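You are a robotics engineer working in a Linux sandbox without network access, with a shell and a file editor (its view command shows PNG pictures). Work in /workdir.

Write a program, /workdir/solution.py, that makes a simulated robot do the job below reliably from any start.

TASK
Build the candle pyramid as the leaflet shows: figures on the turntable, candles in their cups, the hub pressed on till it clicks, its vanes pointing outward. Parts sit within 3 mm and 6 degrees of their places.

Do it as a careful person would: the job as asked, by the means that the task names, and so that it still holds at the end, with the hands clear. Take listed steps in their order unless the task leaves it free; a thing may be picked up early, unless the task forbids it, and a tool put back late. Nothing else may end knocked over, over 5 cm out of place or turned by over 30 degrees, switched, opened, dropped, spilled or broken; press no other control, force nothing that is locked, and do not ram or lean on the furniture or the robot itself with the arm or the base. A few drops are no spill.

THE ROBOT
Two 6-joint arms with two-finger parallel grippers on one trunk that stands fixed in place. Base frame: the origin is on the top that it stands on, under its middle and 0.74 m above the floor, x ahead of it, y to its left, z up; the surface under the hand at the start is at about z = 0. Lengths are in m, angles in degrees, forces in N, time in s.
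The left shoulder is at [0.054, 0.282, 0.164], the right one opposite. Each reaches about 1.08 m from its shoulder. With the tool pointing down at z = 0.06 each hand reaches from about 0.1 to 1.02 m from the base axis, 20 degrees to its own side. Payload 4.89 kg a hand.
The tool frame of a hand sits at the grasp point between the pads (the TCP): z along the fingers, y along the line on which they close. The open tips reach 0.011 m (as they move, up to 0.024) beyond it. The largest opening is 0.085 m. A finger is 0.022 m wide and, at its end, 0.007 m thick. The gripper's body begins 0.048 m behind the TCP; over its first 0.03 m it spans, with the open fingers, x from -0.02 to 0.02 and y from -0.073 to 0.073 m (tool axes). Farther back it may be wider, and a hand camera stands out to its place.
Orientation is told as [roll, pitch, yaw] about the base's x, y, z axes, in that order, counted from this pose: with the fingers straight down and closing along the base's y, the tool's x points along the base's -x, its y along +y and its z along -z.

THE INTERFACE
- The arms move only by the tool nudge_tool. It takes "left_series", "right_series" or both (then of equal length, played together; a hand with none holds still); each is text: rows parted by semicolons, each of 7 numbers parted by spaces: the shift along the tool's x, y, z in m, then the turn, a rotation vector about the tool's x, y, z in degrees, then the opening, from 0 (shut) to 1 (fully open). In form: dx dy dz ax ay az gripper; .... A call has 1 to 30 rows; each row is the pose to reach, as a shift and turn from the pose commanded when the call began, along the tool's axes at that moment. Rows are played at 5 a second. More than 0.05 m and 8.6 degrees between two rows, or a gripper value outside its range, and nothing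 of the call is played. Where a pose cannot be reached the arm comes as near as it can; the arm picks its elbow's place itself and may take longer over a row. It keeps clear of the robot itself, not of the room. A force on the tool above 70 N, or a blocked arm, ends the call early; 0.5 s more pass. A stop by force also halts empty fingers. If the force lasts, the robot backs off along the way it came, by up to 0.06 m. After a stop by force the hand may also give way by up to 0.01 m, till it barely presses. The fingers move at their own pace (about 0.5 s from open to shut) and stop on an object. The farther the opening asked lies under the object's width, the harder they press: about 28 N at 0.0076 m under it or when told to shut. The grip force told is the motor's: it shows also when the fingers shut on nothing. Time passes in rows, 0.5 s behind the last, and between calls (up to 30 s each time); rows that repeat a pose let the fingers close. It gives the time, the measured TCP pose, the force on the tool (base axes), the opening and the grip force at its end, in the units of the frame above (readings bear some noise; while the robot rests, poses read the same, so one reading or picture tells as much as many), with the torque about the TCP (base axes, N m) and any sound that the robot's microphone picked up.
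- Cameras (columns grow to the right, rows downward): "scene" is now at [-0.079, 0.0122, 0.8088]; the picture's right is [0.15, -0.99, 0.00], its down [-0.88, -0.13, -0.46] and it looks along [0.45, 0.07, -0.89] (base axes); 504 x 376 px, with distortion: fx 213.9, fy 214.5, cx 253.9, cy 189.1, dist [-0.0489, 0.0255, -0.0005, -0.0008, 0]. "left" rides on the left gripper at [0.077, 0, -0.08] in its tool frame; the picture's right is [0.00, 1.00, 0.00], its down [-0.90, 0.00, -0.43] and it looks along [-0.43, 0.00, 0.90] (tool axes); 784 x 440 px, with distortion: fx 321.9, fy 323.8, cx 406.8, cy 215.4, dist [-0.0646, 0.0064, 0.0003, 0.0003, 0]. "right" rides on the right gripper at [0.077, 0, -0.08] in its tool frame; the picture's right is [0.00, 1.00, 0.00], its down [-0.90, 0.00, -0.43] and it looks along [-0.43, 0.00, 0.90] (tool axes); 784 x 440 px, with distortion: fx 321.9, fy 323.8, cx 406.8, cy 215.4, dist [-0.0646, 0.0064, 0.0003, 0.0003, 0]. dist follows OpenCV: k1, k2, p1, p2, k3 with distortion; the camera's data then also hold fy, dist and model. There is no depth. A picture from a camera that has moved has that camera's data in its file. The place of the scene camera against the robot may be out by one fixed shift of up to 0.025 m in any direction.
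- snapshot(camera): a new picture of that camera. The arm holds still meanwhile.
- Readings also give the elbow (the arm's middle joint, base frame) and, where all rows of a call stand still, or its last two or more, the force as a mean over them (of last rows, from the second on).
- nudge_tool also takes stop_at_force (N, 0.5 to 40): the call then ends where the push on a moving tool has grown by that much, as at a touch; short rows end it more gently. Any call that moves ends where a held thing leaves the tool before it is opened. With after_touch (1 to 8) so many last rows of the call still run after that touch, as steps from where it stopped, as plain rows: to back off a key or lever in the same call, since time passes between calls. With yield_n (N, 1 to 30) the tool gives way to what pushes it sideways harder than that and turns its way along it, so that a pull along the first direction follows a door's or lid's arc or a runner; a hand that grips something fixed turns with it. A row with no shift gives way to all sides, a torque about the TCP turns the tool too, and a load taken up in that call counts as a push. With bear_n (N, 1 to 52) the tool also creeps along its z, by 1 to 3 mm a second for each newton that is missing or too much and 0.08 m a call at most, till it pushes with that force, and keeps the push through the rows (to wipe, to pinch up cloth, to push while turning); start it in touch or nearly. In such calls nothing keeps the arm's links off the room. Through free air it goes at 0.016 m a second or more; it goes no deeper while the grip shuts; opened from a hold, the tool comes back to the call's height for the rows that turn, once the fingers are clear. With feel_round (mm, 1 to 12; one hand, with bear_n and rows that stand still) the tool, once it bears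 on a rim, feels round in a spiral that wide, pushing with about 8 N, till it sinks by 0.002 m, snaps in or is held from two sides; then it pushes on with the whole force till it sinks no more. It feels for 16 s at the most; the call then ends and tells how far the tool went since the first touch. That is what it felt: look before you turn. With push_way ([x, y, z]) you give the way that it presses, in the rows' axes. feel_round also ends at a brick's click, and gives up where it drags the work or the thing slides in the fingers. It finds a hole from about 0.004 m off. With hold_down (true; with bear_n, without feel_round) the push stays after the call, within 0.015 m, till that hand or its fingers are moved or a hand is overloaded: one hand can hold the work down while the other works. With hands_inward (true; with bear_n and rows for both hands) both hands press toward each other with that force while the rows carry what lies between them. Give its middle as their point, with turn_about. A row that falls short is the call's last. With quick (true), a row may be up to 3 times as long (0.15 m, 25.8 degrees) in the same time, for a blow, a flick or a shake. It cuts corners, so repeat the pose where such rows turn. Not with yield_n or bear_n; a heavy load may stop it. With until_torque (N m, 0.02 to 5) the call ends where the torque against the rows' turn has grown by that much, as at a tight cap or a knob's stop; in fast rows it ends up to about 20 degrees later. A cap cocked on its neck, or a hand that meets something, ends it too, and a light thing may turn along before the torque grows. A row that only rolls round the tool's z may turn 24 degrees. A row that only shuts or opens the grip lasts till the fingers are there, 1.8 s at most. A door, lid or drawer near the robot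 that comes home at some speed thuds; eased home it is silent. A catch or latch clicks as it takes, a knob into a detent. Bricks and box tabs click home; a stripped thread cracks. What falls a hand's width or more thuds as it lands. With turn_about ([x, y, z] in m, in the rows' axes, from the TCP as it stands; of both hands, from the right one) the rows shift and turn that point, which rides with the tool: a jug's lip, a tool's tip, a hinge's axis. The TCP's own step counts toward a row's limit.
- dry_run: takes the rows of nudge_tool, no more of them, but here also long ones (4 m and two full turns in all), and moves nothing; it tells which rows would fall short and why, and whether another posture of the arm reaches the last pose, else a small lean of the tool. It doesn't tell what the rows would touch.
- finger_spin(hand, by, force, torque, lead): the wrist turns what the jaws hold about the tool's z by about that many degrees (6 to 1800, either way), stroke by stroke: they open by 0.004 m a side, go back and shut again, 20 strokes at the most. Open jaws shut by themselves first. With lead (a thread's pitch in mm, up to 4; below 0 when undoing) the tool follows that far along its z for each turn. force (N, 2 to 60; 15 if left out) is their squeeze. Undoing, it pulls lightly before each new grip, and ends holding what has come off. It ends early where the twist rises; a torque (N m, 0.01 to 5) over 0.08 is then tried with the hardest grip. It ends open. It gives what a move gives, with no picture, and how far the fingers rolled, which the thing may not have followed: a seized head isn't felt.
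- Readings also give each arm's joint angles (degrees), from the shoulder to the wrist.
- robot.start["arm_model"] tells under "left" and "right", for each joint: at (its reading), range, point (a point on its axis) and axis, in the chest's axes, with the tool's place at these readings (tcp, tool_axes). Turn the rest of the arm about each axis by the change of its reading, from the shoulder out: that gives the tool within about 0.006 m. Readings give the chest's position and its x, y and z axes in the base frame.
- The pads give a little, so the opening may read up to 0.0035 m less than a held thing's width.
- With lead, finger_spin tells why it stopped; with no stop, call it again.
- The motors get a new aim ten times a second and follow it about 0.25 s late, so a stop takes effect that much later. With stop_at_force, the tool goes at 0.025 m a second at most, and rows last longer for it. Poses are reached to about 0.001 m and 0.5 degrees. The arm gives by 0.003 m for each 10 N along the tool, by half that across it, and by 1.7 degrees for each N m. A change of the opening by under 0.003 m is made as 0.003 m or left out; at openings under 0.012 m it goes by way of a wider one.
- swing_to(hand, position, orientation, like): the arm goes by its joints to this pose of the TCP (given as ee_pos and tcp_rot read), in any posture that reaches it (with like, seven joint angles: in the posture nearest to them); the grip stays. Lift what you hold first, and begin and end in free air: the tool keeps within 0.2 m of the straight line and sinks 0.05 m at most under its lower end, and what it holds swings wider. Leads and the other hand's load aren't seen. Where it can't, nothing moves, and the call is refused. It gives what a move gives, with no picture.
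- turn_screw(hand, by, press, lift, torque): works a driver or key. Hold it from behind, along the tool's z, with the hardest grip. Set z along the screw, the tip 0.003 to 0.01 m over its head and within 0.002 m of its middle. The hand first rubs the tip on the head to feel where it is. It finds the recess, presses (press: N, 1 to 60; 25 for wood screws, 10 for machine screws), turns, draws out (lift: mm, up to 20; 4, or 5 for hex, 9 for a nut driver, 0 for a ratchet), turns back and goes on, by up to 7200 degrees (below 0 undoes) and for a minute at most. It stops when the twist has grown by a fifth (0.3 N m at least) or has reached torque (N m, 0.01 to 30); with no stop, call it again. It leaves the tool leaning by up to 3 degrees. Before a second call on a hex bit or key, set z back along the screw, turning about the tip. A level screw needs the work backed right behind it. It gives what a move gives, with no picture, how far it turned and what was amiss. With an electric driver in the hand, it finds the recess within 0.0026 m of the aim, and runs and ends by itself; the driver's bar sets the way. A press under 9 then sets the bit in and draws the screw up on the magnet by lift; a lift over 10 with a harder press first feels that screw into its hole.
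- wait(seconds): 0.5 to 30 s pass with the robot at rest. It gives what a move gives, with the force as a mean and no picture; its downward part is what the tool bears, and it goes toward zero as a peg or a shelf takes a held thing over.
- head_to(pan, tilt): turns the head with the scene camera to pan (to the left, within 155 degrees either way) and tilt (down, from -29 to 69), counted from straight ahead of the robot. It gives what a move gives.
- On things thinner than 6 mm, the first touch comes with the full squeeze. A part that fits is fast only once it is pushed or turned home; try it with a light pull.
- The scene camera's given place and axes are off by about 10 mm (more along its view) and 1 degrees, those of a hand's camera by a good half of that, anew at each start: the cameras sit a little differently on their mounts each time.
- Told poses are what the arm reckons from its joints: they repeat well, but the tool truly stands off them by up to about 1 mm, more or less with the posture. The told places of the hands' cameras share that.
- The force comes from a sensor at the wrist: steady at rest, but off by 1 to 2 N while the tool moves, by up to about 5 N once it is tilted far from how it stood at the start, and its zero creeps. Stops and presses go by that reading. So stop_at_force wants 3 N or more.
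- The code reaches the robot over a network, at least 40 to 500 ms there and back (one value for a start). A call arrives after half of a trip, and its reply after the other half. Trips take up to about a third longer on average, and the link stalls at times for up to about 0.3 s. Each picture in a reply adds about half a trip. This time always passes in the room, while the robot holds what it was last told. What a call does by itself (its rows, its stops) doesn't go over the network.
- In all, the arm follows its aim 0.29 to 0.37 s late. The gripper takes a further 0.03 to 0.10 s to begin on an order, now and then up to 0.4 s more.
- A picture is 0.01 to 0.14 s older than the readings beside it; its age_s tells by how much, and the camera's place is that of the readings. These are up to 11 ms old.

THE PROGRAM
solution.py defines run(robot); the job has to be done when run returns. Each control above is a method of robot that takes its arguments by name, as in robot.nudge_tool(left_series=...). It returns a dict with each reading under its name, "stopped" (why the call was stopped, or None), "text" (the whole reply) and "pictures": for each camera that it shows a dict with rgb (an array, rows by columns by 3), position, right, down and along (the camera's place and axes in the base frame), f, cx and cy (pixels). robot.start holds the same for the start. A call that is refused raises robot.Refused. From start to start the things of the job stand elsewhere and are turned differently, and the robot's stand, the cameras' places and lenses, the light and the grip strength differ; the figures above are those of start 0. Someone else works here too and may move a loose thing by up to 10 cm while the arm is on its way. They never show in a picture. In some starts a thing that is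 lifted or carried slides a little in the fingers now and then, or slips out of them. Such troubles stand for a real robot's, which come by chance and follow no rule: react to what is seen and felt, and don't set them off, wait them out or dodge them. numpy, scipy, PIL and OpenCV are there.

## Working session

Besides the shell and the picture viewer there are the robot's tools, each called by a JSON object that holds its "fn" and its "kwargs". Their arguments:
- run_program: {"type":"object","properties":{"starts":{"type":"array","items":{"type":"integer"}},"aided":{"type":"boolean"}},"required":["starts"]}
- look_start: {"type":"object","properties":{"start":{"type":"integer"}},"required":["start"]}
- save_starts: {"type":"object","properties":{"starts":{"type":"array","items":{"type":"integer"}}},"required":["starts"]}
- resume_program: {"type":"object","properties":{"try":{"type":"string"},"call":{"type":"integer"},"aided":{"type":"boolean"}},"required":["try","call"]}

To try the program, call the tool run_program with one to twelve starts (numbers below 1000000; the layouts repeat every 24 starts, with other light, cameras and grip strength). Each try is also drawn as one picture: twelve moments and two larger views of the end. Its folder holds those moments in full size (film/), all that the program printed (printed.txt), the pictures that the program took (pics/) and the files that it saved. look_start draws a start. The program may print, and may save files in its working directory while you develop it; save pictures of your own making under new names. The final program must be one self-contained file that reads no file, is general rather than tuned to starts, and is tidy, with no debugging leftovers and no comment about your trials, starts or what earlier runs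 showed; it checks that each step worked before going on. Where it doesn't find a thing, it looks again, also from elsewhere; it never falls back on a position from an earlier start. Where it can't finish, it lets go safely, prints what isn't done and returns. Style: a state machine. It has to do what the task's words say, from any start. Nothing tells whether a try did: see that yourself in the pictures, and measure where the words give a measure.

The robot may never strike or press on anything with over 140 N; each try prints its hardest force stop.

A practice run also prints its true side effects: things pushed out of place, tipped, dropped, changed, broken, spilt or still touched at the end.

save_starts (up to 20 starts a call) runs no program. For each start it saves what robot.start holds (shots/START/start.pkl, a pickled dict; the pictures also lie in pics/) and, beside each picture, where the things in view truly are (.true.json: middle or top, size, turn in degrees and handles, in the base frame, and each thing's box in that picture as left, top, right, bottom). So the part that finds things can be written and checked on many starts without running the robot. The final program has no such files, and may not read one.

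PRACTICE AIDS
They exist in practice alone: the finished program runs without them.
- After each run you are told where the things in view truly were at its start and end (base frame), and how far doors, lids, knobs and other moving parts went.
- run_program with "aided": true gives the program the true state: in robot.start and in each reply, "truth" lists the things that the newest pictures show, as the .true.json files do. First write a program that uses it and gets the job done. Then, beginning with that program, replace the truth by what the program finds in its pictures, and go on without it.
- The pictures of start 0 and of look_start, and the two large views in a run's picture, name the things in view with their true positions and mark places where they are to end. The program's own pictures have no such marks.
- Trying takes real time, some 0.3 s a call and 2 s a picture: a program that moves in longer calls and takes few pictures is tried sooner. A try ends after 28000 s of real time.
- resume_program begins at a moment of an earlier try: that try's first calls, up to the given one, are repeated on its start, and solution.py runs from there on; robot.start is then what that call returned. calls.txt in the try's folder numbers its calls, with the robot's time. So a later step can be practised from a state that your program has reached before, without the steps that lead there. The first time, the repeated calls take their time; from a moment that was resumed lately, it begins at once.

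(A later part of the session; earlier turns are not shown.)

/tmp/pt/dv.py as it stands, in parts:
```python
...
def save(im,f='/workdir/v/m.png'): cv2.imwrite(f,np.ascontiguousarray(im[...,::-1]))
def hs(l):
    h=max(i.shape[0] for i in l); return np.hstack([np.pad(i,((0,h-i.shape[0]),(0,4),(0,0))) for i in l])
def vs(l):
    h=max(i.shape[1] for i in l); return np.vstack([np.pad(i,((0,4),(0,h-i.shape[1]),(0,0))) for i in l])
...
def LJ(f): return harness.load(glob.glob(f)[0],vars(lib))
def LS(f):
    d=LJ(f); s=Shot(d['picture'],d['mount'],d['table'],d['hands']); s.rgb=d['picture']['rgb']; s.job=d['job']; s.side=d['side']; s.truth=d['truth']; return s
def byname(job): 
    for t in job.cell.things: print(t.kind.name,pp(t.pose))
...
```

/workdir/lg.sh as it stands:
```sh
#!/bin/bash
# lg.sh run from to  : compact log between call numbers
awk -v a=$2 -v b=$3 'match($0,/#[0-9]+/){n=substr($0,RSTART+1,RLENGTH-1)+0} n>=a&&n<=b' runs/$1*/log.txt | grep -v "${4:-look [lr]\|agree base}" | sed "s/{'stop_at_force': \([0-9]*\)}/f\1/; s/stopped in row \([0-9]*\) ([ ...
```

View /workdir/runs/038_start157/film.png

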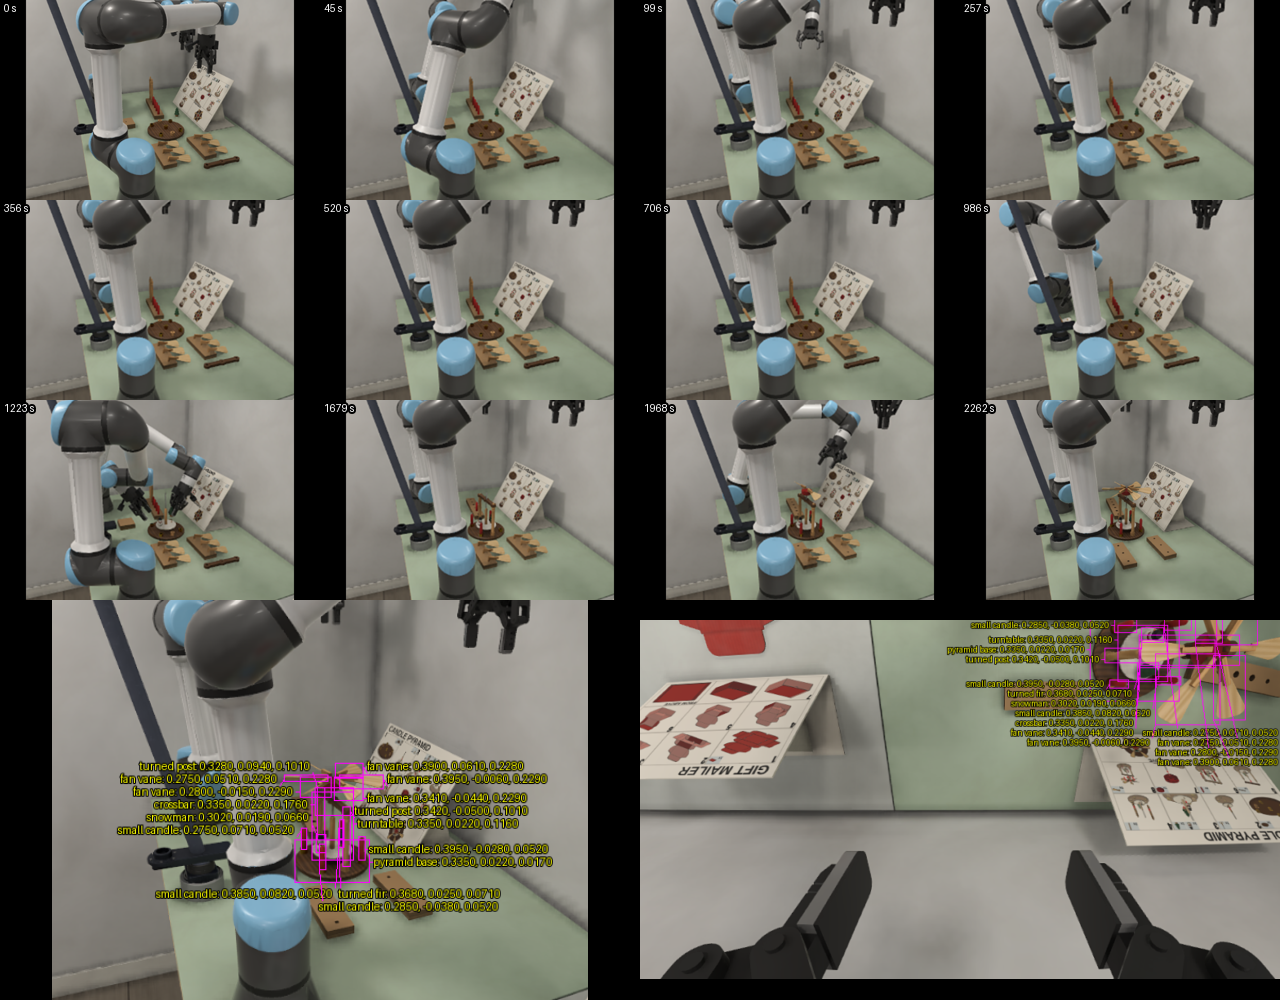

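```bash
cd /workdir; ./lg.sh 038_start157 0 126 'agree base' | cut -c1-170; cat dv.py
```

```text
SURVEY #0  real 0 cpu 0
#1 r 3r  t1.4 [0.4642, -0.0994, 0.3572] F [0.0, -0.1, 0.1] w 0.0851   
#2 l 3r  t2.8 [0.5811, 0.3367, 0.3514] F [0.0, -0.1, 0.0] w 0.0851   
#4 l 30r  t9.8 [0.5755, 0.2895, 0.5969] F [-0.1, 0.5, 0.6] w 0.0851   
#5 l 14r  t13.3 [0.5811, 0.3369, 0.6002] F [-0.4, -0.5, 0.1] w 0.0851   
#7 r 6r  t15.6 [0.3723, -0.1007, 0.3966] F [1.1, -0.2, 0.5] w 0.0851   
#8 look r [371.1 -100.5 396.7] yaw -180.0 tilt 158.0 off aim [ 0.2 -0.5  0.6]
#10 r 10r  t18.9 [0.3715, -0.3598, 0.3958] F [1.2, 0.2, 0.5] w 0.0851   
#11 look r [370.1 -359.6 396.0] yaw 179.9 tilt 158.1 off aim [-0.8  0.4 -0.1]
#13 r 15r  t23.1 [0.1846, 0.0162, 0.3695] F [0.3, -0.4, -0.1] w 0.0851   
#14 look r [183.2 16.3 369.9] yaw -105.0 tilt 179.8 off aim [-1.1 -0.2 -1.4]
#16 r 9r  t26.1 [0.351, -0.0804, 0.3162] F [0.3, 0.1, -0.1] w 0.0851   
#17 look r [349.7 -80.2 316.1] yaw -79.7 tilt 179.7 off aim [-0.3  0.1  0. ]
#19 r 13r  t30.1 [0.4221, 0.006, 0.3573] F [-0.1, -0.2, 0.2] w 0.0851   
#20 look r [420.6 6.5 357.2] yaw -10.2 tilt 175.2 off aim [ 0.   0.1 -0.5]
#22 r 15r  t34.4 [0.3174, -0.0726, 0.2979] F [0.2, 0.2, 0.1] w 0.0851   
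#23 look r [316.4 -72.3 298.2] yaw -100.2 tilt 179.8 off aim [ 1.  -0.5  0.1]
#25 r 17r  t39.0 [0.3336, 0.0218, 0.3694] F [1.1, 0.4, 0.4] w 0.0851   
#26 look r [332.4 21.8 369.3] yaw 160.0 tilt 160.2 off aim [-0.8  0.2 -0.1]
#28 r 9r  t45.2 [0.334, 0.0216, 0.5999] F [1.1, 0.4, 0.2] w 0.0851   
#30 r 14r  t49.0 [0.4516, -0.3505, 0.5789] F [0.7, -0.3, 0.5] w 0.0851   
#32 l 30r  t85.9 [0.4687, 0.242, 0.6137] F [-0.5, 0.2, 0.0] w 0.0851   
#33 l 30r  t92.6 [0.3314, 0.1875, 0.5489] F [-2.2, -0.1, 0.5] w 0.0851   
#34 l 30r  t99.4 [0.4173, 0.1981, 0.4007] F [-2.2, -0.5, 0.6] w 0.0851   
#35 l 5r  t101.1 [0.4168, 0.1985, 0.3805] F [-1.7, -0.7, 0.0] w 0.0851   
#36 look l [416.3 198.3 380.2] yaw -119.8 tilt 142.9 off aim [-0.2  0.4  0.5]
#38 l 15r  t105.3 [0.3713, 0.3566, 0.3961] F [-1.3, 0.0, 0.3] w 0.0851   
#39 look l [370.8 356.3 395.8] yaw 160.1 tilt 158.1 off aim [ 0.5  0.  -0.3]
#41 l 15r  t139.4 [0.3744, 0.252, 0.3434] F [-0.8, -0.1, 0.0] w 0.0851   
#42 look l [373.5 251.7 342.8] yaw 79.8 tilt 165.0 off aim [-0.8 -0.  -0.1]
#44 l 6r  t171.6 [0.2857, 0.3007, 0.4001] F [0.1, -0.8, 0.0] w 0.0851   
#45 look l [285.4 300.3 399.8] yaw 100.0 tilt 165.0 off aim [ 0.4  0.  -0.9]
CHOOSE #45  real 1229 cpu 575
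STUDY #45 turntable real 1229 cpu 575
APPROACH #45 turntable real 1229 cpu 575
#47 l 14r  t205.4 [0.4508, 0.3505, 0.5807] F [-0.2, -0.1, -0.2] w 0.0851   
#48 l 5r  t226.8 [0.4508, 0.3505, 0.5807] F [-0.8, 0.1, -0.2] w 0.0358   
#49 l 5r  t257.4 [0.4508, 0.3505, 0.5807] F [-0.8, 0.0, 0.1] w 0.0358   
#50 l 5r  t282.0 [0.4508, 0.3505, 0.5806] F [-0.9, 0.2, -0.1] w 0.0282   
#51 l 5r  t311.8 [0.4508, 0.3505, 0.5806] F [-0.5, -0.1, 0.1] w 0.0282   
#52 l 5r  t331.9 [0.4508, 0.3504, 0.5806] F [-0.6, 0.1, -0.2] w 0.0358   
#53 l 5r  t356.4 [0.4508, 0.3505, 0.5806] F [-0.8, 0.3, -0.1] w 0.0282   
#54 l 5r  t378.7 [0.4508, 0.3504, 0.5805] F [-0.7, 0.0, 0.0] w 0.0358   
#55 l 5r  t407.2 [0.4508, 0.3504, 0.5805] F [-0.6, 0.2, -0.7] w 0.0282   
#56 l 5r  t432.6 [0.4508, 0.3504, 0.5805] F [-0.4, 0.1, -0.2] w 0.0358   
#57 l 5r  t459.6 [0.4508, 0.3504, 0.5805] F [-0.8, 0.4, -0.1] w 0.0282   
#58 l 5r  t491.7 [0.4508, 0.3504, 0.5804] F [-0.7, 0.1, 0.4] w 0.0358   
#59 l 5r  t519.6 [0.4508, 0.3504, 0.5804] F [-0.5, 0.3, 0.2] w 0.0358   
#60 l 5r  t548.8 [0.4508, 0.3504, 0.5804] F [-1.0, 0.1, 0.2] w 0.0358   
#61 l 5r  t574.4 [0.4508, 0.3504, 0.5804] F [-0.4, 0.2, -0.3] w 0.0358   
#62 l 5r  t602.5 [0.4508, 0.3504, 0.5804] F [-0.7, 0.1, 0.1] w 0.0358   
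#63 l 5r  t625.2 [0.4508, 0.3504, 0.5804] F [-0.9, 0.1, 0.0] w 0.0358   
#64 l 5r  t650.0 [0.4508, 0.3504, 0.5804] F [-0.6, 0.1, -0.1] w 0.0358   
#65 l 5r  t674.1 [0.4508, 0.3504, 0.5804] F [-0.9, -0.1, 0.0] w 0.0358   
#66 l 5r  t705.9 [0.4508, 0.3504, 0.5804] F [-1.0, 0.1, -0.2] w 0.0358   
#67 l 5r  t725.9 [0.4508, 0.3504, 0.5804] F [-1.0, 0.2, 0.1] w 0.0358   
SWEEP #67 turntable real 2272 cpu 1163
#68 l 5r  t757.9 [0.4508, 0.3504, 0.5804] F [-0.8, 0.0, 0.3] w 0.0   
#70 l 30r  t768.2 [0.5242, 0.371, 0.5178] F [-0.8, 0.2, 0.3] w 0.0   
#71 l 30r  t775.0 [0.5535, 0.3224, 0.3704] F [-0.1, 0.2, 0.8] w 0.0   
#72 l 30r  t781.7 [0.3648, 0.2632, 0.1521] F [0.3, 0.3, 0.2] w 0.0   
#73 l 30r  t788.4 [0.2313, 0.1669, 0.128] F [-0.3, 0.5, 0.4] w 0.0   
#74 l 14r  t791.9 [0.1507, 0.1734, 0.1222] F [0.4, -0.4, 0.6] w 0.0   
#75 l 26r f4 t797.9 [0.1505, 0.1738, 0.0525] F [0.0, 0.0, 1.0] w 0.0   
#76 l 27r f4 t804.0 [0.101, 0.1734, 0.0524] F [0.6, 0.0, -0.3] w 0.0   
PRINT SWEEP: the turntable had to be pushed into the open
RECOVER #76 turntable real 2330 cpu 1172
#77 l 5r  t806.0 [0.101, 0.1734, 0.0523] F [0.1, -0.3, -0.1] w 0.008   
#78 l 17r f8 t809.5 [0.1002, 0.1619, 0.0922] F [-0.9, 0.1, 0.2] w 0.008 stopped in row 11 (left hand): the arm was blocked (forearm on something outside); the commanded p
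INSPECT #78 turntable real 2335 cpu 1172
#80 l 30r  t816.6 [0.415, 0.2102, 0.4476] F [-0.5, -0.3, -0.1] w 0.008  {'hardest press of base, trunk or arm so far': '62 N', 'stops so far': 1} 
#81 l 19r  t821.1 [0.4506, 0.3494, 0.5792] F [-0.4, -0.2, 0.6] w 0.008  {'hardest press of base, trunk or arm so far': '62 N', 'stops so far': 1} 
#83 r 14r  t825.0 [0.2651, -0.0974, 0.3033] F [-1.8, 0.0, -0.3] w 0.0851  {'hardest press of base, trunk or arm so far': '62 N', 'stops so far': 1} 
#84 look r [263.8 -97.3 303.6] yaw -120.1 tilt 165.1 off aim [-0.7 -0.2  0.2]
#86 r 14r  t829.1 [0.433, -0.075, 0.3034] F [-1.1, -0.4, -0.2] w 0.0851  {'hardest press of base, trunk or arm so far': '62 N', 'stops so far': 1} 
#87 look r [431.6 -74.7 303.6] yaw -45.1 tilt 164.8 off aim [-0.3  0.3  0.2]
#89 r 22r  t834.7 [0.4503, -0.3498, 0.58] F [-0.6, -0.5, -0.1] w 0.0851  {'hardest press of base, trunk or arm so far': '62 N', 'stops so far': 1} 
#90 l 5r  t837.1 [0.4506, 0.3495, 0.5792] F [-0.7, 0.2, 0.7] w 0.0848  {'hardest press of base, trunk or arm so far': '62 N', 'stops so far': 1} 
#92 l 14r  t840.9 [0.2649, 0.1427, 0.303] F [-0.2, -0.1, -0.1] w 0.0848  {'hardest press of base, trunk or arm so far': '62 N', 'stops so far': 1} 
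#93 look l [264.3 142.4 302.7] yaw 119.9 tilt 165.0 off aim [-0.1 -0.8 -0.7]
#95 l 14r  t845.0 [0.4323, 0.1215, 0.3033] F [-1.6, -0.6, 0.6] w 0.0848  {'hardest press of base, trunk or arm so far': '62 N', 'stops so far': 1} 
#96 look l [431.7 121.1 303.1] yaw 45.1 tilt 165.1 off aim [-0.2  0.  -0.3]
CHOOSE #96 turntable real 2365 cpu 1174
SEEK #96 turntable real 2365 cpu 1174
#98 l 22r  t851.0 [0.1259, 0.1821, 0.2465] F [-2.0, -0.1, 0.7] w 0.0848  {'hardest press of base, trunk or arm so far': '62 N', 'stops so far': 1} 
#99 look l [125.5 181.7 246.2] yaw 179.9 tilt 145.0 off aim [-0.5  0.5  0.8]
#101 l 24r  t857.2 [0.1443, 0.2357, 0.3103] F [-0.7, -0.1, -0.1] w 0.0848  {'hardest press of base, trunk or arm so far': '62 N', 'stops so far': 1} 
#102 look l [143.5 235.5 309.7] yaw 30.0 tilt 179.8 off aim [-0.2 -0.2 -0.2]
#104 l 24r  t893.0 [0.0724, 0.1811, 0.2241] F [-2.6, 0.3, 1.3] w 0.0848  {'hardest press of base, trunk or arm so far': '62 N', 'stops so far': 1} 
#105 look l [71.7 180.8 223.8] yaw 179.8 tilt 139.7 off aim [-0.5 -0.2 -0.2]
#107 l 14r  t897.2 [0.0117, 0.148, 0.2381] F [0.1, 0.7, 0.8] w 0.0848  {'hardest press of base, trunk or arm so far': '62 N', 'stops so far': 1} 
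#108 look l [10.9 147.9 237.7] yaw 105.0 tilt 155.0 off aim [ 0.1 -0.4 -0. ]
#110 l 24r  t903.4 [0.0587, 0.1262, 0.2199] F [-1.2, 0.7, 0.8] w 0.0848  {'hardest press of base, trunk or arm so far': '62 N', 'stops so far': 1} 
#111 look l [58.3 125.5 219.6] yaw -44.8 tilt 160.1 off aim [0.7 0.1 0.5]
EXAMINED turntable [41.4 171.6 1.3] yaw 84.8 tilt 23.9 -> [('[41.6 171.6 -0.2] yaw 84.4 tilt 23.8', array([-24.,   3.,  84.]))]
STUDY #111 turntable real 2452 cpu 1226
APPROACH #111 turntable real 2452 cpu 1226
#113 l 30r  t914.9 [0.4524, 0.3514, 0.578] F [-0.8, -0.4, 0.0] w 0.0848  {'hardest press of base, trunk or arm so far': '62 N', 'stops so far': 1} 
#114 l 3r  t916.2 [0.4523, 0.3512, 0.5779] F [-0.6, -0.5, 0.0] w 0.0848  {'hardest press of base, trunk or arm so far': '62 N', 'stops so far': 1} 
#115 l 5r  t935.8 [0.4523, 0.3512, 0.5778] F [-0.8, -0.5, -0.2] w 0.0282  {'hardest press of base, trunk or arm so far': '62 N', 'stops so far': 1} 
#116 r 5r  t953.6 [0.4503, -0.3499, 0.5799] F [-0.8, -0.7, -0.6] w 0.0282  {'hardest press of base, trunk or arm so far': '62 N', 'stops so far': 1} 
#117 r 5r  t965.4 [0.4503, -0.3499, 0.5799] F [-0.9, -0.6, -0.7] w 0.0282  {'hardest press of base, trunk or arm so far': '62 N', 'stops so far': 1} 
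#118 l 5r  t978.6 [0.4524, 0.3512, 0.5777] F [-0.6, -0.7, 0.1] w 0.0358  {'hardest press of base, trunk or arm so far': '62 N', 'stops so far': 1} 
#120 l 30r  t985.7 [0.0502, 0.1612, 0.1545] F [-1.9, -0.4, 1.8] w 0.0358  {'hardest press of base, trunk or arm so far': '62 N', 'stops so far': 1} 
GRIP #120 turntable real 2546 cpu 1281
GRASP left cost 2.4 w 0.014 pick [12.0 177.3 98.0] yaw -17.4 tilt 143.6 stopover False
#121 look l [49.5 160.9 154.4] yaw -17.3 tilt 143.6 off aim [-0.8 -0.3 -0. ]
agree turntable 0.90 [41.0 170.9 -0.0] yaw 84.6 tilt 23.5
#122 l 17r f8 t990.1 [0.0127, 0.1771, 0.099] F [-2.3, 0.0, 2.0] w 0.0355  {'hardest press of base, trunk or arm so far': '62 N', 'stops so far': 1} 
#123 look l [12.2 176.7 98.8] yaw -17.5 tilt 143.1 off aim [0.3 0.3 0.4]
agree turntable 0.83 [41.3 170.6 0.4] yaw 84.6 tilt 23.5
#124 l 3r f8 t991.8 [0.0123, 0.1761, 0.0988] F [-1.9, 0.1, 1.8] w 0.0358  {'hardest press of base, trunk or arm so far': '62 N', 'stops so far': 1} 
#125 l 5r  t993.9 [0.0123, 0.1761, 0.0989] F [-1.5, 0.0, 1.9] w 0.0141  {'hardest press of base, trunk or arm so far': '62 N', 'stops so far': 1} 
#126 l 8r f8 t996.2 [0.0124, 0.1764, 0.1288] F [-2.3, 0.6, 0.4] w 0.0141  {'hardest press of base, trunk or arm so far': '62 N', 'stops so far': 1} 
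CARRY #126 turntable real 2556 cpu 1281
import pickle,glob,time,sys
from lib import *
import lib
np.set_printoptions(suppress=True,precision=4,linewidth=200)
def mount0(side):
    x=np.load('/workdir/cal0.npy'); m=x[:6] if side=='left' else x[6:12]
    return motion(m,np.zeros(3))
def raw(f):
    d=pickle.load(open(f,'rb')); side=list(d['pictures'])[0]; return d,side,d['pictures'][side]
_T={}
def ld(f,mount=None,table=None):
    d,side,p=raw(f)
    if mount is None: mount=mount0(side)
    if table is None:
        if side not in _T: _T[side]=table_tint(raw(sorted(glob.glob(f'/workdir/runs/005_start0/base_{side}*.pkl'))[0])[2]['rgb'])
        table=_T[side]
    s=Shot(p,mount,table,[]); s.rgb=p['rgb']; s.d=d; s.side=side; return s
def save(im,f='/workdir/v/m.png'): cv2.imwrite(f,np.ascontiguousarray(im[...,::-1]))
def hs(l):
    h=max(i.shape[0] for i in l); return np.hstack([np.pad(i,((0,h-i.shape[0]),(0,4),(0,0))) for i in l])
def vs(l):
    h=max(i.shape[1] for i in l); return np.vstack([np.pad(i,((0,4),(0,h-i.shape[1]),(0,0))) for i in l])
def overlay(shot,things,others=(),scale=3,box=None,pad=15,found=True,size=None):
    E=[Edges(shot,t,others,2) for t in things]
    P=[shot.project(apply(e.thing.pose,e.points)) for e in E]
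    A=np.concatenate(P+[np.zeros((0,2))])
    if box is None: box=[*np.maximum(A.min(0)-pad,0).astype(int),*np.minimum(A.max(0)+pad,shot.size).astype(int)] if len(A) else [0,0,*shot.size]
    if size: scale=min(size[0]/(box[2]-box[0]),size[1]/(box[3]-box[1]))
    rgb=getattr(shot,'rgb',None)
    if rgb is None: rgb=shot.image.clip(0,255).astype(np.uint8)
    im=cv2.resize(rgb[box[1]:box[3],box[0]:box[2]],None,fx=scale,fy=scale,interpolation=cv2.INTER_CUBIC)
    f=lambda p:tuple(int(round(v)) for v in (p-box[:2]+0.5)*scale-0.5)
    for e,p in zip(E,P):
        for a,b,w,g in zip(p,e.found,e.weights,e.agreement):
            cv2.circle(im,f(a),1 if scale>2 else 0,(0,255,255) if g>0.5 else (255,0,255),-1)
    return np.ascontiguousarray(im[::-1,::-1])
def pp(T):
    return f"[{T[0,3]*1e3:.1f} {T[1,3]*1e3:.1f} {T[2,3]*1e3:.1f}] yaw {heading(T):.1f} tilt {angle_between(T[:3,2],UP):.1f}"
def ortho(s,o,ax,ay,w,h,res,step=0.01):
    X,Y=np.meshgrid(np.arange(-w,w,res),np.arange(h[1],h[0],-res))
    uv=s.project(np.array(o)+X[...,None]*np.array(ax)+Y[...,None]*np.array(ay))
    im=sample(s.rgb,uv).copy(); ov=im.copy()
    for k in np.arange(-int(w/step),int(w/step)+1):
        u=int(round((k*step+w)/res)); cv2.line(ov,(u,0),(u,9999),(0,255,255),1); cv2.putText(im,str(int(round(k*step*1000))),(u+1,10),0,0.33,(255,255,0))
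    for k in np.arange(int(h[0]/step),int(h[1]/step)+1):
        v=int(round((h[1]-k*step)/res)); cv2.line(ov,(0,v),(9999,v),(0,255,255),1); cv2.putText(im,str(int(round(k*step*1000))),(1,v-1),0,0.33,(255,255,0))
    return cv2.addWeighted(im,0.85,ov,0.15,0)
import harness
def LJ(f): return harness.load(glob.glob(f)[0],vars(lib))
def LS(f):
    d=LJ(f); s=Shot(d['picture'],d['mount'],d['table'],d['hands']); s.rgb=d['picture']['rgb']; s.job=d['job']; s.side=d['side']; s.truth=d['truth']; return s
def byname(job): 
    for t in job.cell.things: print(t.kind.name,pp(t.pose))
def survey_shots(run):
    job=LJ(f'runs/{run}*/job_*CHOOSE.pkl') if 0 else harness.load(sorted(glob.glob(f'runs/{run}/job_*CHOOSE.pkl'))[0],vars(lib))
    n=sorted(glob.glob(f'runs/{run}/job_*CHOOSE.pkl'))[0].split('_')[-2]
    S=[LS(f) for f in sorted(glob.glob(f'runs/{run}/shot_*.pkl')) if f[-8:-4]<=n]
    for s in S: s.pose=s.told@job.cell.arms[s.side=='left'].mount
    return job,S
def pairs(run):
    """(job after, two shots) for every two-view measurement"""
    fs=sorted(glob.glob(f'runs/{run}*/shot_*.pkl')); N=[int(f[-8:-4]) for f in fs]
    for i in range(len(fs)-1):
        if N[i+1]==N[i]+1: yield N[i],fs[i],fs[i+1]
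def pair(run,n,fit=True):
    S=[LS(f'runs/{run}*/shot_{k:04d}.pkl') for k in (n,n+1)]; j=S[1].job; c=j.cell
    harness.upgrade(j,vars(lib))
    if fit: c.track(S,[j.part])
    return j,S
def zoom(s,things,others,at,r,size=380):
    c=s.project(at); r=int(r/length(s.local(at))*322); box=[max(0,int(c[0])-r),max(0,int(c[1])-r),min(784,int(c[0])+r),min(440,int(c[1])+r)]
    return overlay(s,things,others,box=box,size=(size,size))
```

```bash
cd /workdir; export OMP_NUM_THREADS=1; cat src/d_kinematics.py src/e_arm.py; sed -n 1,40p src/f_room.py; grep '#78' runs/038_start157/log.txt; sed -n 76,80p runs/038_start157/calls.txt; cat > t2.py <<'EOF'
from dv import *
R='runs/038_start157/'
j=LJ(R+'job_0045_APPROACH.pkl'); byname(j); print(j.cell.area)
S=[LS(R+f'shot_{n:04d}.pkl') for n in (14,17,36,45,102,108)]
save(vs([hs([s.rgb[::-1,::-1] for s in S[i:i+2]]) for i in (0,2,4)]))
EOF
python3 t2.py
```

```text
# ---------------------------------------------------------------- kinematics

class Linkage:
    """One arm in its elbow-up posture. The left one is worked out as the right one's mirror image."""

    def __init__(self, model, chest):
        used = [i for i, axis in enumerate(model["axis"]) if any(axis)]
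        pivots = np.array(model["point"])[used] + chest
        axes = unit(np.array(model["axis"])[used])
        across = axes[1]
        links = np.diff(pivots, axis=0)
        flat = length(links - np.outer(links @ across, across))
        self.mirror = np.array([1.0, -np.sign(pivots[0, 1]), 1.0])
        self.foot = pivots[0] * self.mirror
        self.upper, self.fore = flat[1], flat[2]
        self.wrist = abs(links[4] @ axes[4])
        self.offsets = np.abs((pivots - pivots[0]) @ across)
        self.hand = abs((np.array(model["tcp"]) + chest - pivots[4]) @ axes[5])
        self.limits = np.radians(np.array(model["range"])[used] + [5.0, -5.0])
        self.limits[2, 0] = np.radians(14.0)
        self.limits[4] = np.radians([20.0, 160.0])

    @staticmethod
    def _axes(pan):
        zero = np.zeros_like(pan)
        return np.stack([np.cos(pan), np.sin(pan), zero], -1), np.stack([-np.sin(pan), np.cos(pan), zero], -1)

    def joints(self, poses):
        """Joint angles for a stack of tool poses, and which of the poses are in reach."""
        x, z, place = (poses[:, :3, k] * self.mirror for k in (0, 2, 3))
        centre = place - self.hand * z - self.foot
        sine = self.offsets[5] / np.maximum(length(centre[:, :2]), 1e-6)
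        pan = np.arctan2(centre[:, 1], centre[:, 0]) - np.arcsin(np.minimum(sine, 1.0))
        ahead, across = self._axes(pan)
        lean = np.sum(z * across, 1)
        normal = unit(across * lean[:, None] - z)
        out = np.cross(across, normal)
        dip = np.arctan2(np.sum(normal * ahead, 1), normal[:, 2])
        knuckle = centre - self.wrist * out
        far, high = np.sum(knuckle * ahead, 1), knuckle[:, 2]
        cosine = (far ** 2 + high ** 2 - self.upper ** 2 - self.fore ** 2) / (2 * self.upper * self.fore)
        elbow = np.arccos(np.clip(cosine, -1.0, 1.0))
        lift = np.arctan2(far, high) - np.arctan2(self.fore * np.sin(elbow), self.upper + self.fore * np.cos(elbow))
        roll = np.arctan2(np.sum(x * np.cross(out, z), 1), -np.sum(x * out, 1))
        angles = np.stack([pan, lift, elbow, lift + elbow - dip, np.arccos(np.clip(lean, -1.0, 1.0)), roll], 1)
        within = (angles > self.limits[:, 0]) & (angles < self.limits[:, 1])
        return angles, within.all(1) & (sine < 0.8)

    def _chain(self, angles):
        pan, lift, elbow, nod = angles.T[:4, :, None]
        ahead, across = self._axes(pan[:, 0])
        bend = self.foot + self.upper * (ahead * np.sin(lift) + UP * np.cos(lift))
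        knuckle = bend + self.fore * (ahead * np.sin(lift + elbow) + UP * np.cos(lift + elbow))
        dip = lift + elbow - nod
        return across, ahead * np.cos(dip) - UP * np.sin(dip), bend, knuckle

    def poses(self, angles):
        across, out, _, knuckle = self._chain(angles)
        swing, roll = angles.T[4:, :, None]
        z = across * np.cos(swing) - np.cross(out, across) * np.sin(swing)
        x = np.cross(out, z) * np.sin(roll) - out * np.cos(roll)
        place = knuckle + self.offsets[5] * across + self.wrist * out + self.hand * z
        x, z, place = x * self.mirror, z * self.mirror, place * self.mirror
        poses = np.tile(np.eye(4), (len(angles), 1, 1))
        poses[:, :3] = np.stack([x, np.cross(z, x), z, place], -1)
        return poses

    def capsules(self, angles):
        """(ends, other ends, radius) of the foot, shoulder, upper arm, elbow, forearm and two wrist links."""
        across, out, bend, knuckle = self._chain(angles)
        foot = np.broadcast_to(self.foot, bend.shape)
        upper, wrist = self.offsets[1] * across, knuckle + self.offsets[5] * across
        links = [(foot - 0.15 * UP, foot + 0.02 * UP, 0.062),
                 (foot + 0.038 * across, foot + 0.158 * across, 0.06),
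                 (foot + upper, bend + upper, 0.05),
                 (bend, bend + 0.147 * across, 0.06),
                 (bend, knuckle, 0.042),
                 (knuckle - 0.013 * across, wrist, 0.04),
                 (wrist - 0.01 * out, wrist + 0.11 * out, 0.04)]
        return [(a * self.mirror, b * self.mirror, radius) for a, b, radius in links]


def capsule_distance(points, a, b, radius):
    """Distances of points (k, n, 3) from one capsule, or from k capsules."""
    offset, axis = points - a[..., None, :], (b - a)[..., None, :]
    share = np.clip(np.sum(offset * axis, -1) / np.sum(axis * axis, -1), 0.0, 1.0)
    return length(offset - share[..., None] * axis) - radius


# ---------------------------------------------------------------- arms

FULLY_OPEN = 0.085
PICK_SPARES, RELEASE_SPARE = (0.022, 0.01, 0.044), 0.008
STANDOFF, LIFT, HOVER = 0.07, 0.03, 0.025
MOST_ROWS = 30


class Setback(Exception):
    """A step did not go as planned."""


def rows_needed(poses, pace):
    """The running count of rows along a stack of poses, at so many metres a row."""
    shifts = length(np.diff(poses[:, :3, 3], axis=0))
    turns = Rotation.from_matrix(poses[1:, :3, :3] @ poses[:-1, :3, :3].swapaxes(1, 2)).magnitude()
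    return np.r_[0.0, np.cumsum(np.maximum(shifts / pace, np.degrees(turns) / min(7.5, pace / MM)))]


def straight(start, end, pace):
    count = int(rows_needed(np.array([start, end]), pace)[-1]) + 1
    return line(start, end, np.arange(1, count + 1) / count)


class Arm:
    """One arm with its gripper and its camera. aim is the commanded pose of the tool, pose the true one."""

    def __init__(self, robot, side):
        self.robot, self.side, self.reply = robot, side, robot.start
        self.linkage = Linkage(robot.start["arm_model"][side], np.array(robot.start["chest position"]))
        self.aim = self.pose = camera_pose(robot.start["pictures"][side]) @ inverse(CAMERA_IN_TOOL)
        self.opening = FULLY_OPEN
        self.mount, self.table = np.eye(4), None
        self.heard = ""

    def reading(self, name):
        return self.reply[f"{self.side}_{name}"]

    @property
    def width(self):
        return float(np.clip(self.reading("grip_width"), 0.0, FULLY_OPEN))

    def hand(self, pose):
        return [Thing(kind, pose) for kind in hand_kinds(round(self.width / MM))]

    def picture(self):
        """A new picture. Its camera's place also tells the tool's pose more finely than a reading does."""
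        picture = self.robot.snapshot(camera=self.side)["pictures"][self.side]
        self.found_at(camera_pose(picture) @ inverse(CAMERA_IN_TOOL))
        return picture

    def found_at(self, pose):
        """Takes note of a measured pose. The tool lands within a millimetre of its aim, now here and now there."""
        self.aim, self.pose = shift(*np.clip((self.aim - pose)[:3, 3], -0.25 * MM, 0.25 * MM)) @ pose, pose

    def series(self, poses):
        steps = inverse(self.aim) @ np.array(poses)
        turns = Rotation.from_matrix(steps[:, :3, :3]).as_rotvec(degrees=True)
        for before, row in itertools.pairwise(turns):
            if length(row - before) > 180:
                row -= 360 * unit(row)
        rows = np.c_[steps[:, :3, 3], turns, np.full(len(steps), self.opening / FULLY_OPEN)]
        return {f"{self.side}_series": "; ".join(" ".join(f"{value:.6f}" for value in row) for row in rows)}

    def can_play(self, poses):
        some = poses[::-(len(poses) // MOST_ROWS + 1)][::-1]
        return "would fall short" not in self.robot.dry_run(**self.series(some))["text"]

    def play(self, poses, **options):
        """Moves through the poses and comes to rest. Tells whether the tool got to the last one."""
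        poses = list(poses) + [poses[-1]] * 2
        for first in range(0, len(poses), MOST_ROWS):
            rows = poses[first:first + MOST_ROWS]
            self.reply = self.robot.nudge_tool(**self.series(rows), **options)
            self.heard += str(self.reply.get("heard", ""))
            self.aim = self.pose = rows[-1]
            place, (roll, pitch, yaw) = self.reading("ee_pos"), self.reading("tcp_rot")
            if self.reply["stopped"] or "out of reach" in self.reply["text"] or length(self.aim[:3, 3] - place) > 0.015:
                self.aim = min(rows, key=lambda row: length(row[:3, 3] - place))
                self.found_at(tool_pose(place, yaw, pitch) @ turn("x", -roll))
                return False
        return True

    def slide(self, *goals, pace=0.005, force=8):
        """Goes gently along straight lines, and stops at a touch. Tells whether it got there."""
        legs = [straight(start, end, pace) for start, end in zip((self.aim,) + goals, goals)]
        return self.play(np.concatenate(legs), stop_at_force=force)

    def open_to(self, opening):
        self.opening = min(opening, FULLY_OPEN)
        self.play([self.aim] * 3)


# ---------------------------------------------------------------- keeping clear

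BARE, TIGHT, ENOUGH, AMPLE = 0.002, 0.006, 0.02, 0.03
SELF_MARGIN, TALLEST_THING, BENCH_RIM = 0.02, 0.265, 0.08


def skin_beads(things):
    return [np.pad(apply(thing.pose, thing.kind.skin), ((0, 0), (0, 1))) for thing in things]


def capsule_beads(capsules):
    """Beads along single capsules, or along each of a stack of them."""
    return [np.pad(np.linspace(a, b, int(length(b - a).max() / 0.025) + 2).reshape(-1, 3),
                   ((0, 0), (0, 1)), constant_values=radius) for a, b, radius in capsules]


def arm_beads(arm, poses):
    hands = thinned(np.concatenate(skin_beads(thing for pose in poses for thing in arm.hand(pose))), 0.012)
    return [hands] + capsule_beads(arm.linkage.capsules(arm.linkage.joints(np.array(poses))[0]))


class Room:
    """What one arm keeps clear of: beads (x, y, z, radius), a floor with slabs on it, and what borders on the table."""

    def __init__(self, arm, beads, floor, slabs, area):
        """Where the arm stands now always counts as clear, so that it can leave."""
        self.linkage, self.beads, self.floor = arm.linkage, beads, floor
        self.slabs = [(slab.kind.solids[0], inverse(slab.pose)) for slab in slabs]
        self.corner = np.maximum(area[1], arm_beads(arm, [arm.aim])[0][:, :2].max(0) + ENOUGH)
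        self.next_bench = area[0, 1] - BENCH_RIM
        self.coarse = thinned(beads[np.argsort(-beads[:, 2])], 0.02)
        self.allowance = np.maximum(0.0, TIGHT + 2 * MM - self.link_gaps(arm.aim[None]))

    def heights(self, points):
        """How far points are above the floor or a slab."""
        result = points[:, 2] - self.floor
        for solid, into in self.slabs:
            if result.min() < solid.high[2] + AMPLE:
                over = solid.distance(apply(into, points) * [1, 1, 0]) < BARE
                result[over] = np.minimum(result[over], points[over, 2] - solid.high[2])
    #78 l 17r {'stop_at_force': 8} t809.5 [0.1002, 0.1619, 0.0922] F [-0.9, 0.1, 0.2] w 0.008 stopped in row 11 (left hand): the arm was blocked (forearm on something outside); the commanded pose is now t {'the left forearm leant on something, up to 66 N': '', 'hardest press of base, trunk or arm so far': '62 N', 'stops so far': 1} (3.3s)
INSPECT #78 turntable real 2335 cpu 1172
76 804.0 s nudge_tool
77 806.0 s nudge_tool
78 809.5 s nudge_tool
79 809.9 s dry_run
80 816.6 s nudge_tool
base [333.8 23.0 -0.0] yaw 95.4 tilt 0.0
turntable [88.3 169.9 0.6] yaw 82.5 tilt 23.9
leaflet [516.2 154.8 2.4] yaw -0.3 tilt 0.3
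hub [91.0 -236.6 0.0] yaw 7.7 tilt 0.2
candle [368.0 321.7 7.2] yaw 15.1 tilt 0.3
candle [362.5 275.9 7.4] yaw 13.6 tilt 0.2
candle [351.4 184.9 7.2] yaw -6.2 tilt 0.1
candle [357.0 230.4 7.4] yaw 18.1 tilt 0.1
post [379.0 413.8 8.1] yaw 15.4 tilt 0.4
post [373.4 366.8 8.2] yaw 8.5 tilt 0.2
vane [238.0 -122.4 17.2] yaw -0.5 tilt 16.1
vane [238.1 -184.7 17.4] yaw -0.4 tilt 16.3
vane [423.4 -122.1 17.2] yaw 1.1 tilt 16.6
vane [425.1 -184.4 17.1] yaw 1.2 tilt 16.4
vane [238.2 -246.0 17.3] yaw -0.8 tilt 16.0
vane [426.7 -246.0 17.5] yaw 1.2 tilt 16.6
crossbar [455.5 -316.4 -1.0] yaw -1.1 tilt 0.3
fir [460.4 170.0 -0.3] yaw 3.8 tilt 0.1
snowman [164.3 335.6 0.2] yaw 2.5 tilt 0.2
long rack [368.0 321.7 0.0] yaw 83.2 tilt 0.0
long rack [362.5 275.9 0.0] yaw -96.9 tilt 0.0
long rack [351.4 184.9 0.0] yaw 83.1 tilt 0.0
long rack [357.0 230.4 0.0] yaw 83.1 tilt 0.0
long rack [379.0 413.8 0.0] yaw -96.7 tilt 0.0
long rack [373.4 366.8 0.0] yaw -96.8 tilt 0.0
vane rack [238.0 -122.4 0.0] yaw -89.9 tilt 0.0
vane rack [238.1 -184.7 0.0] yaw -89.9 tilt 0.0
vane rack [423.4 -122.1 0.0] yaw -88.4 tilt 0.0
vane rack [425.1 -184.4 0.0] yaw -88.5 tilt 0.0
vane rack [238.2 -246.0 0.0] yaw 90.1 tilt 0.0
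vane rack [426.7 -246.0 0.0] yaw 91.5 tilt 0.0
block [153.5 150.6 0.1] yaw 0.0 tilt 0.0
[[-0.08  -0.56 ]
 [ 0.73   0.635]]
```

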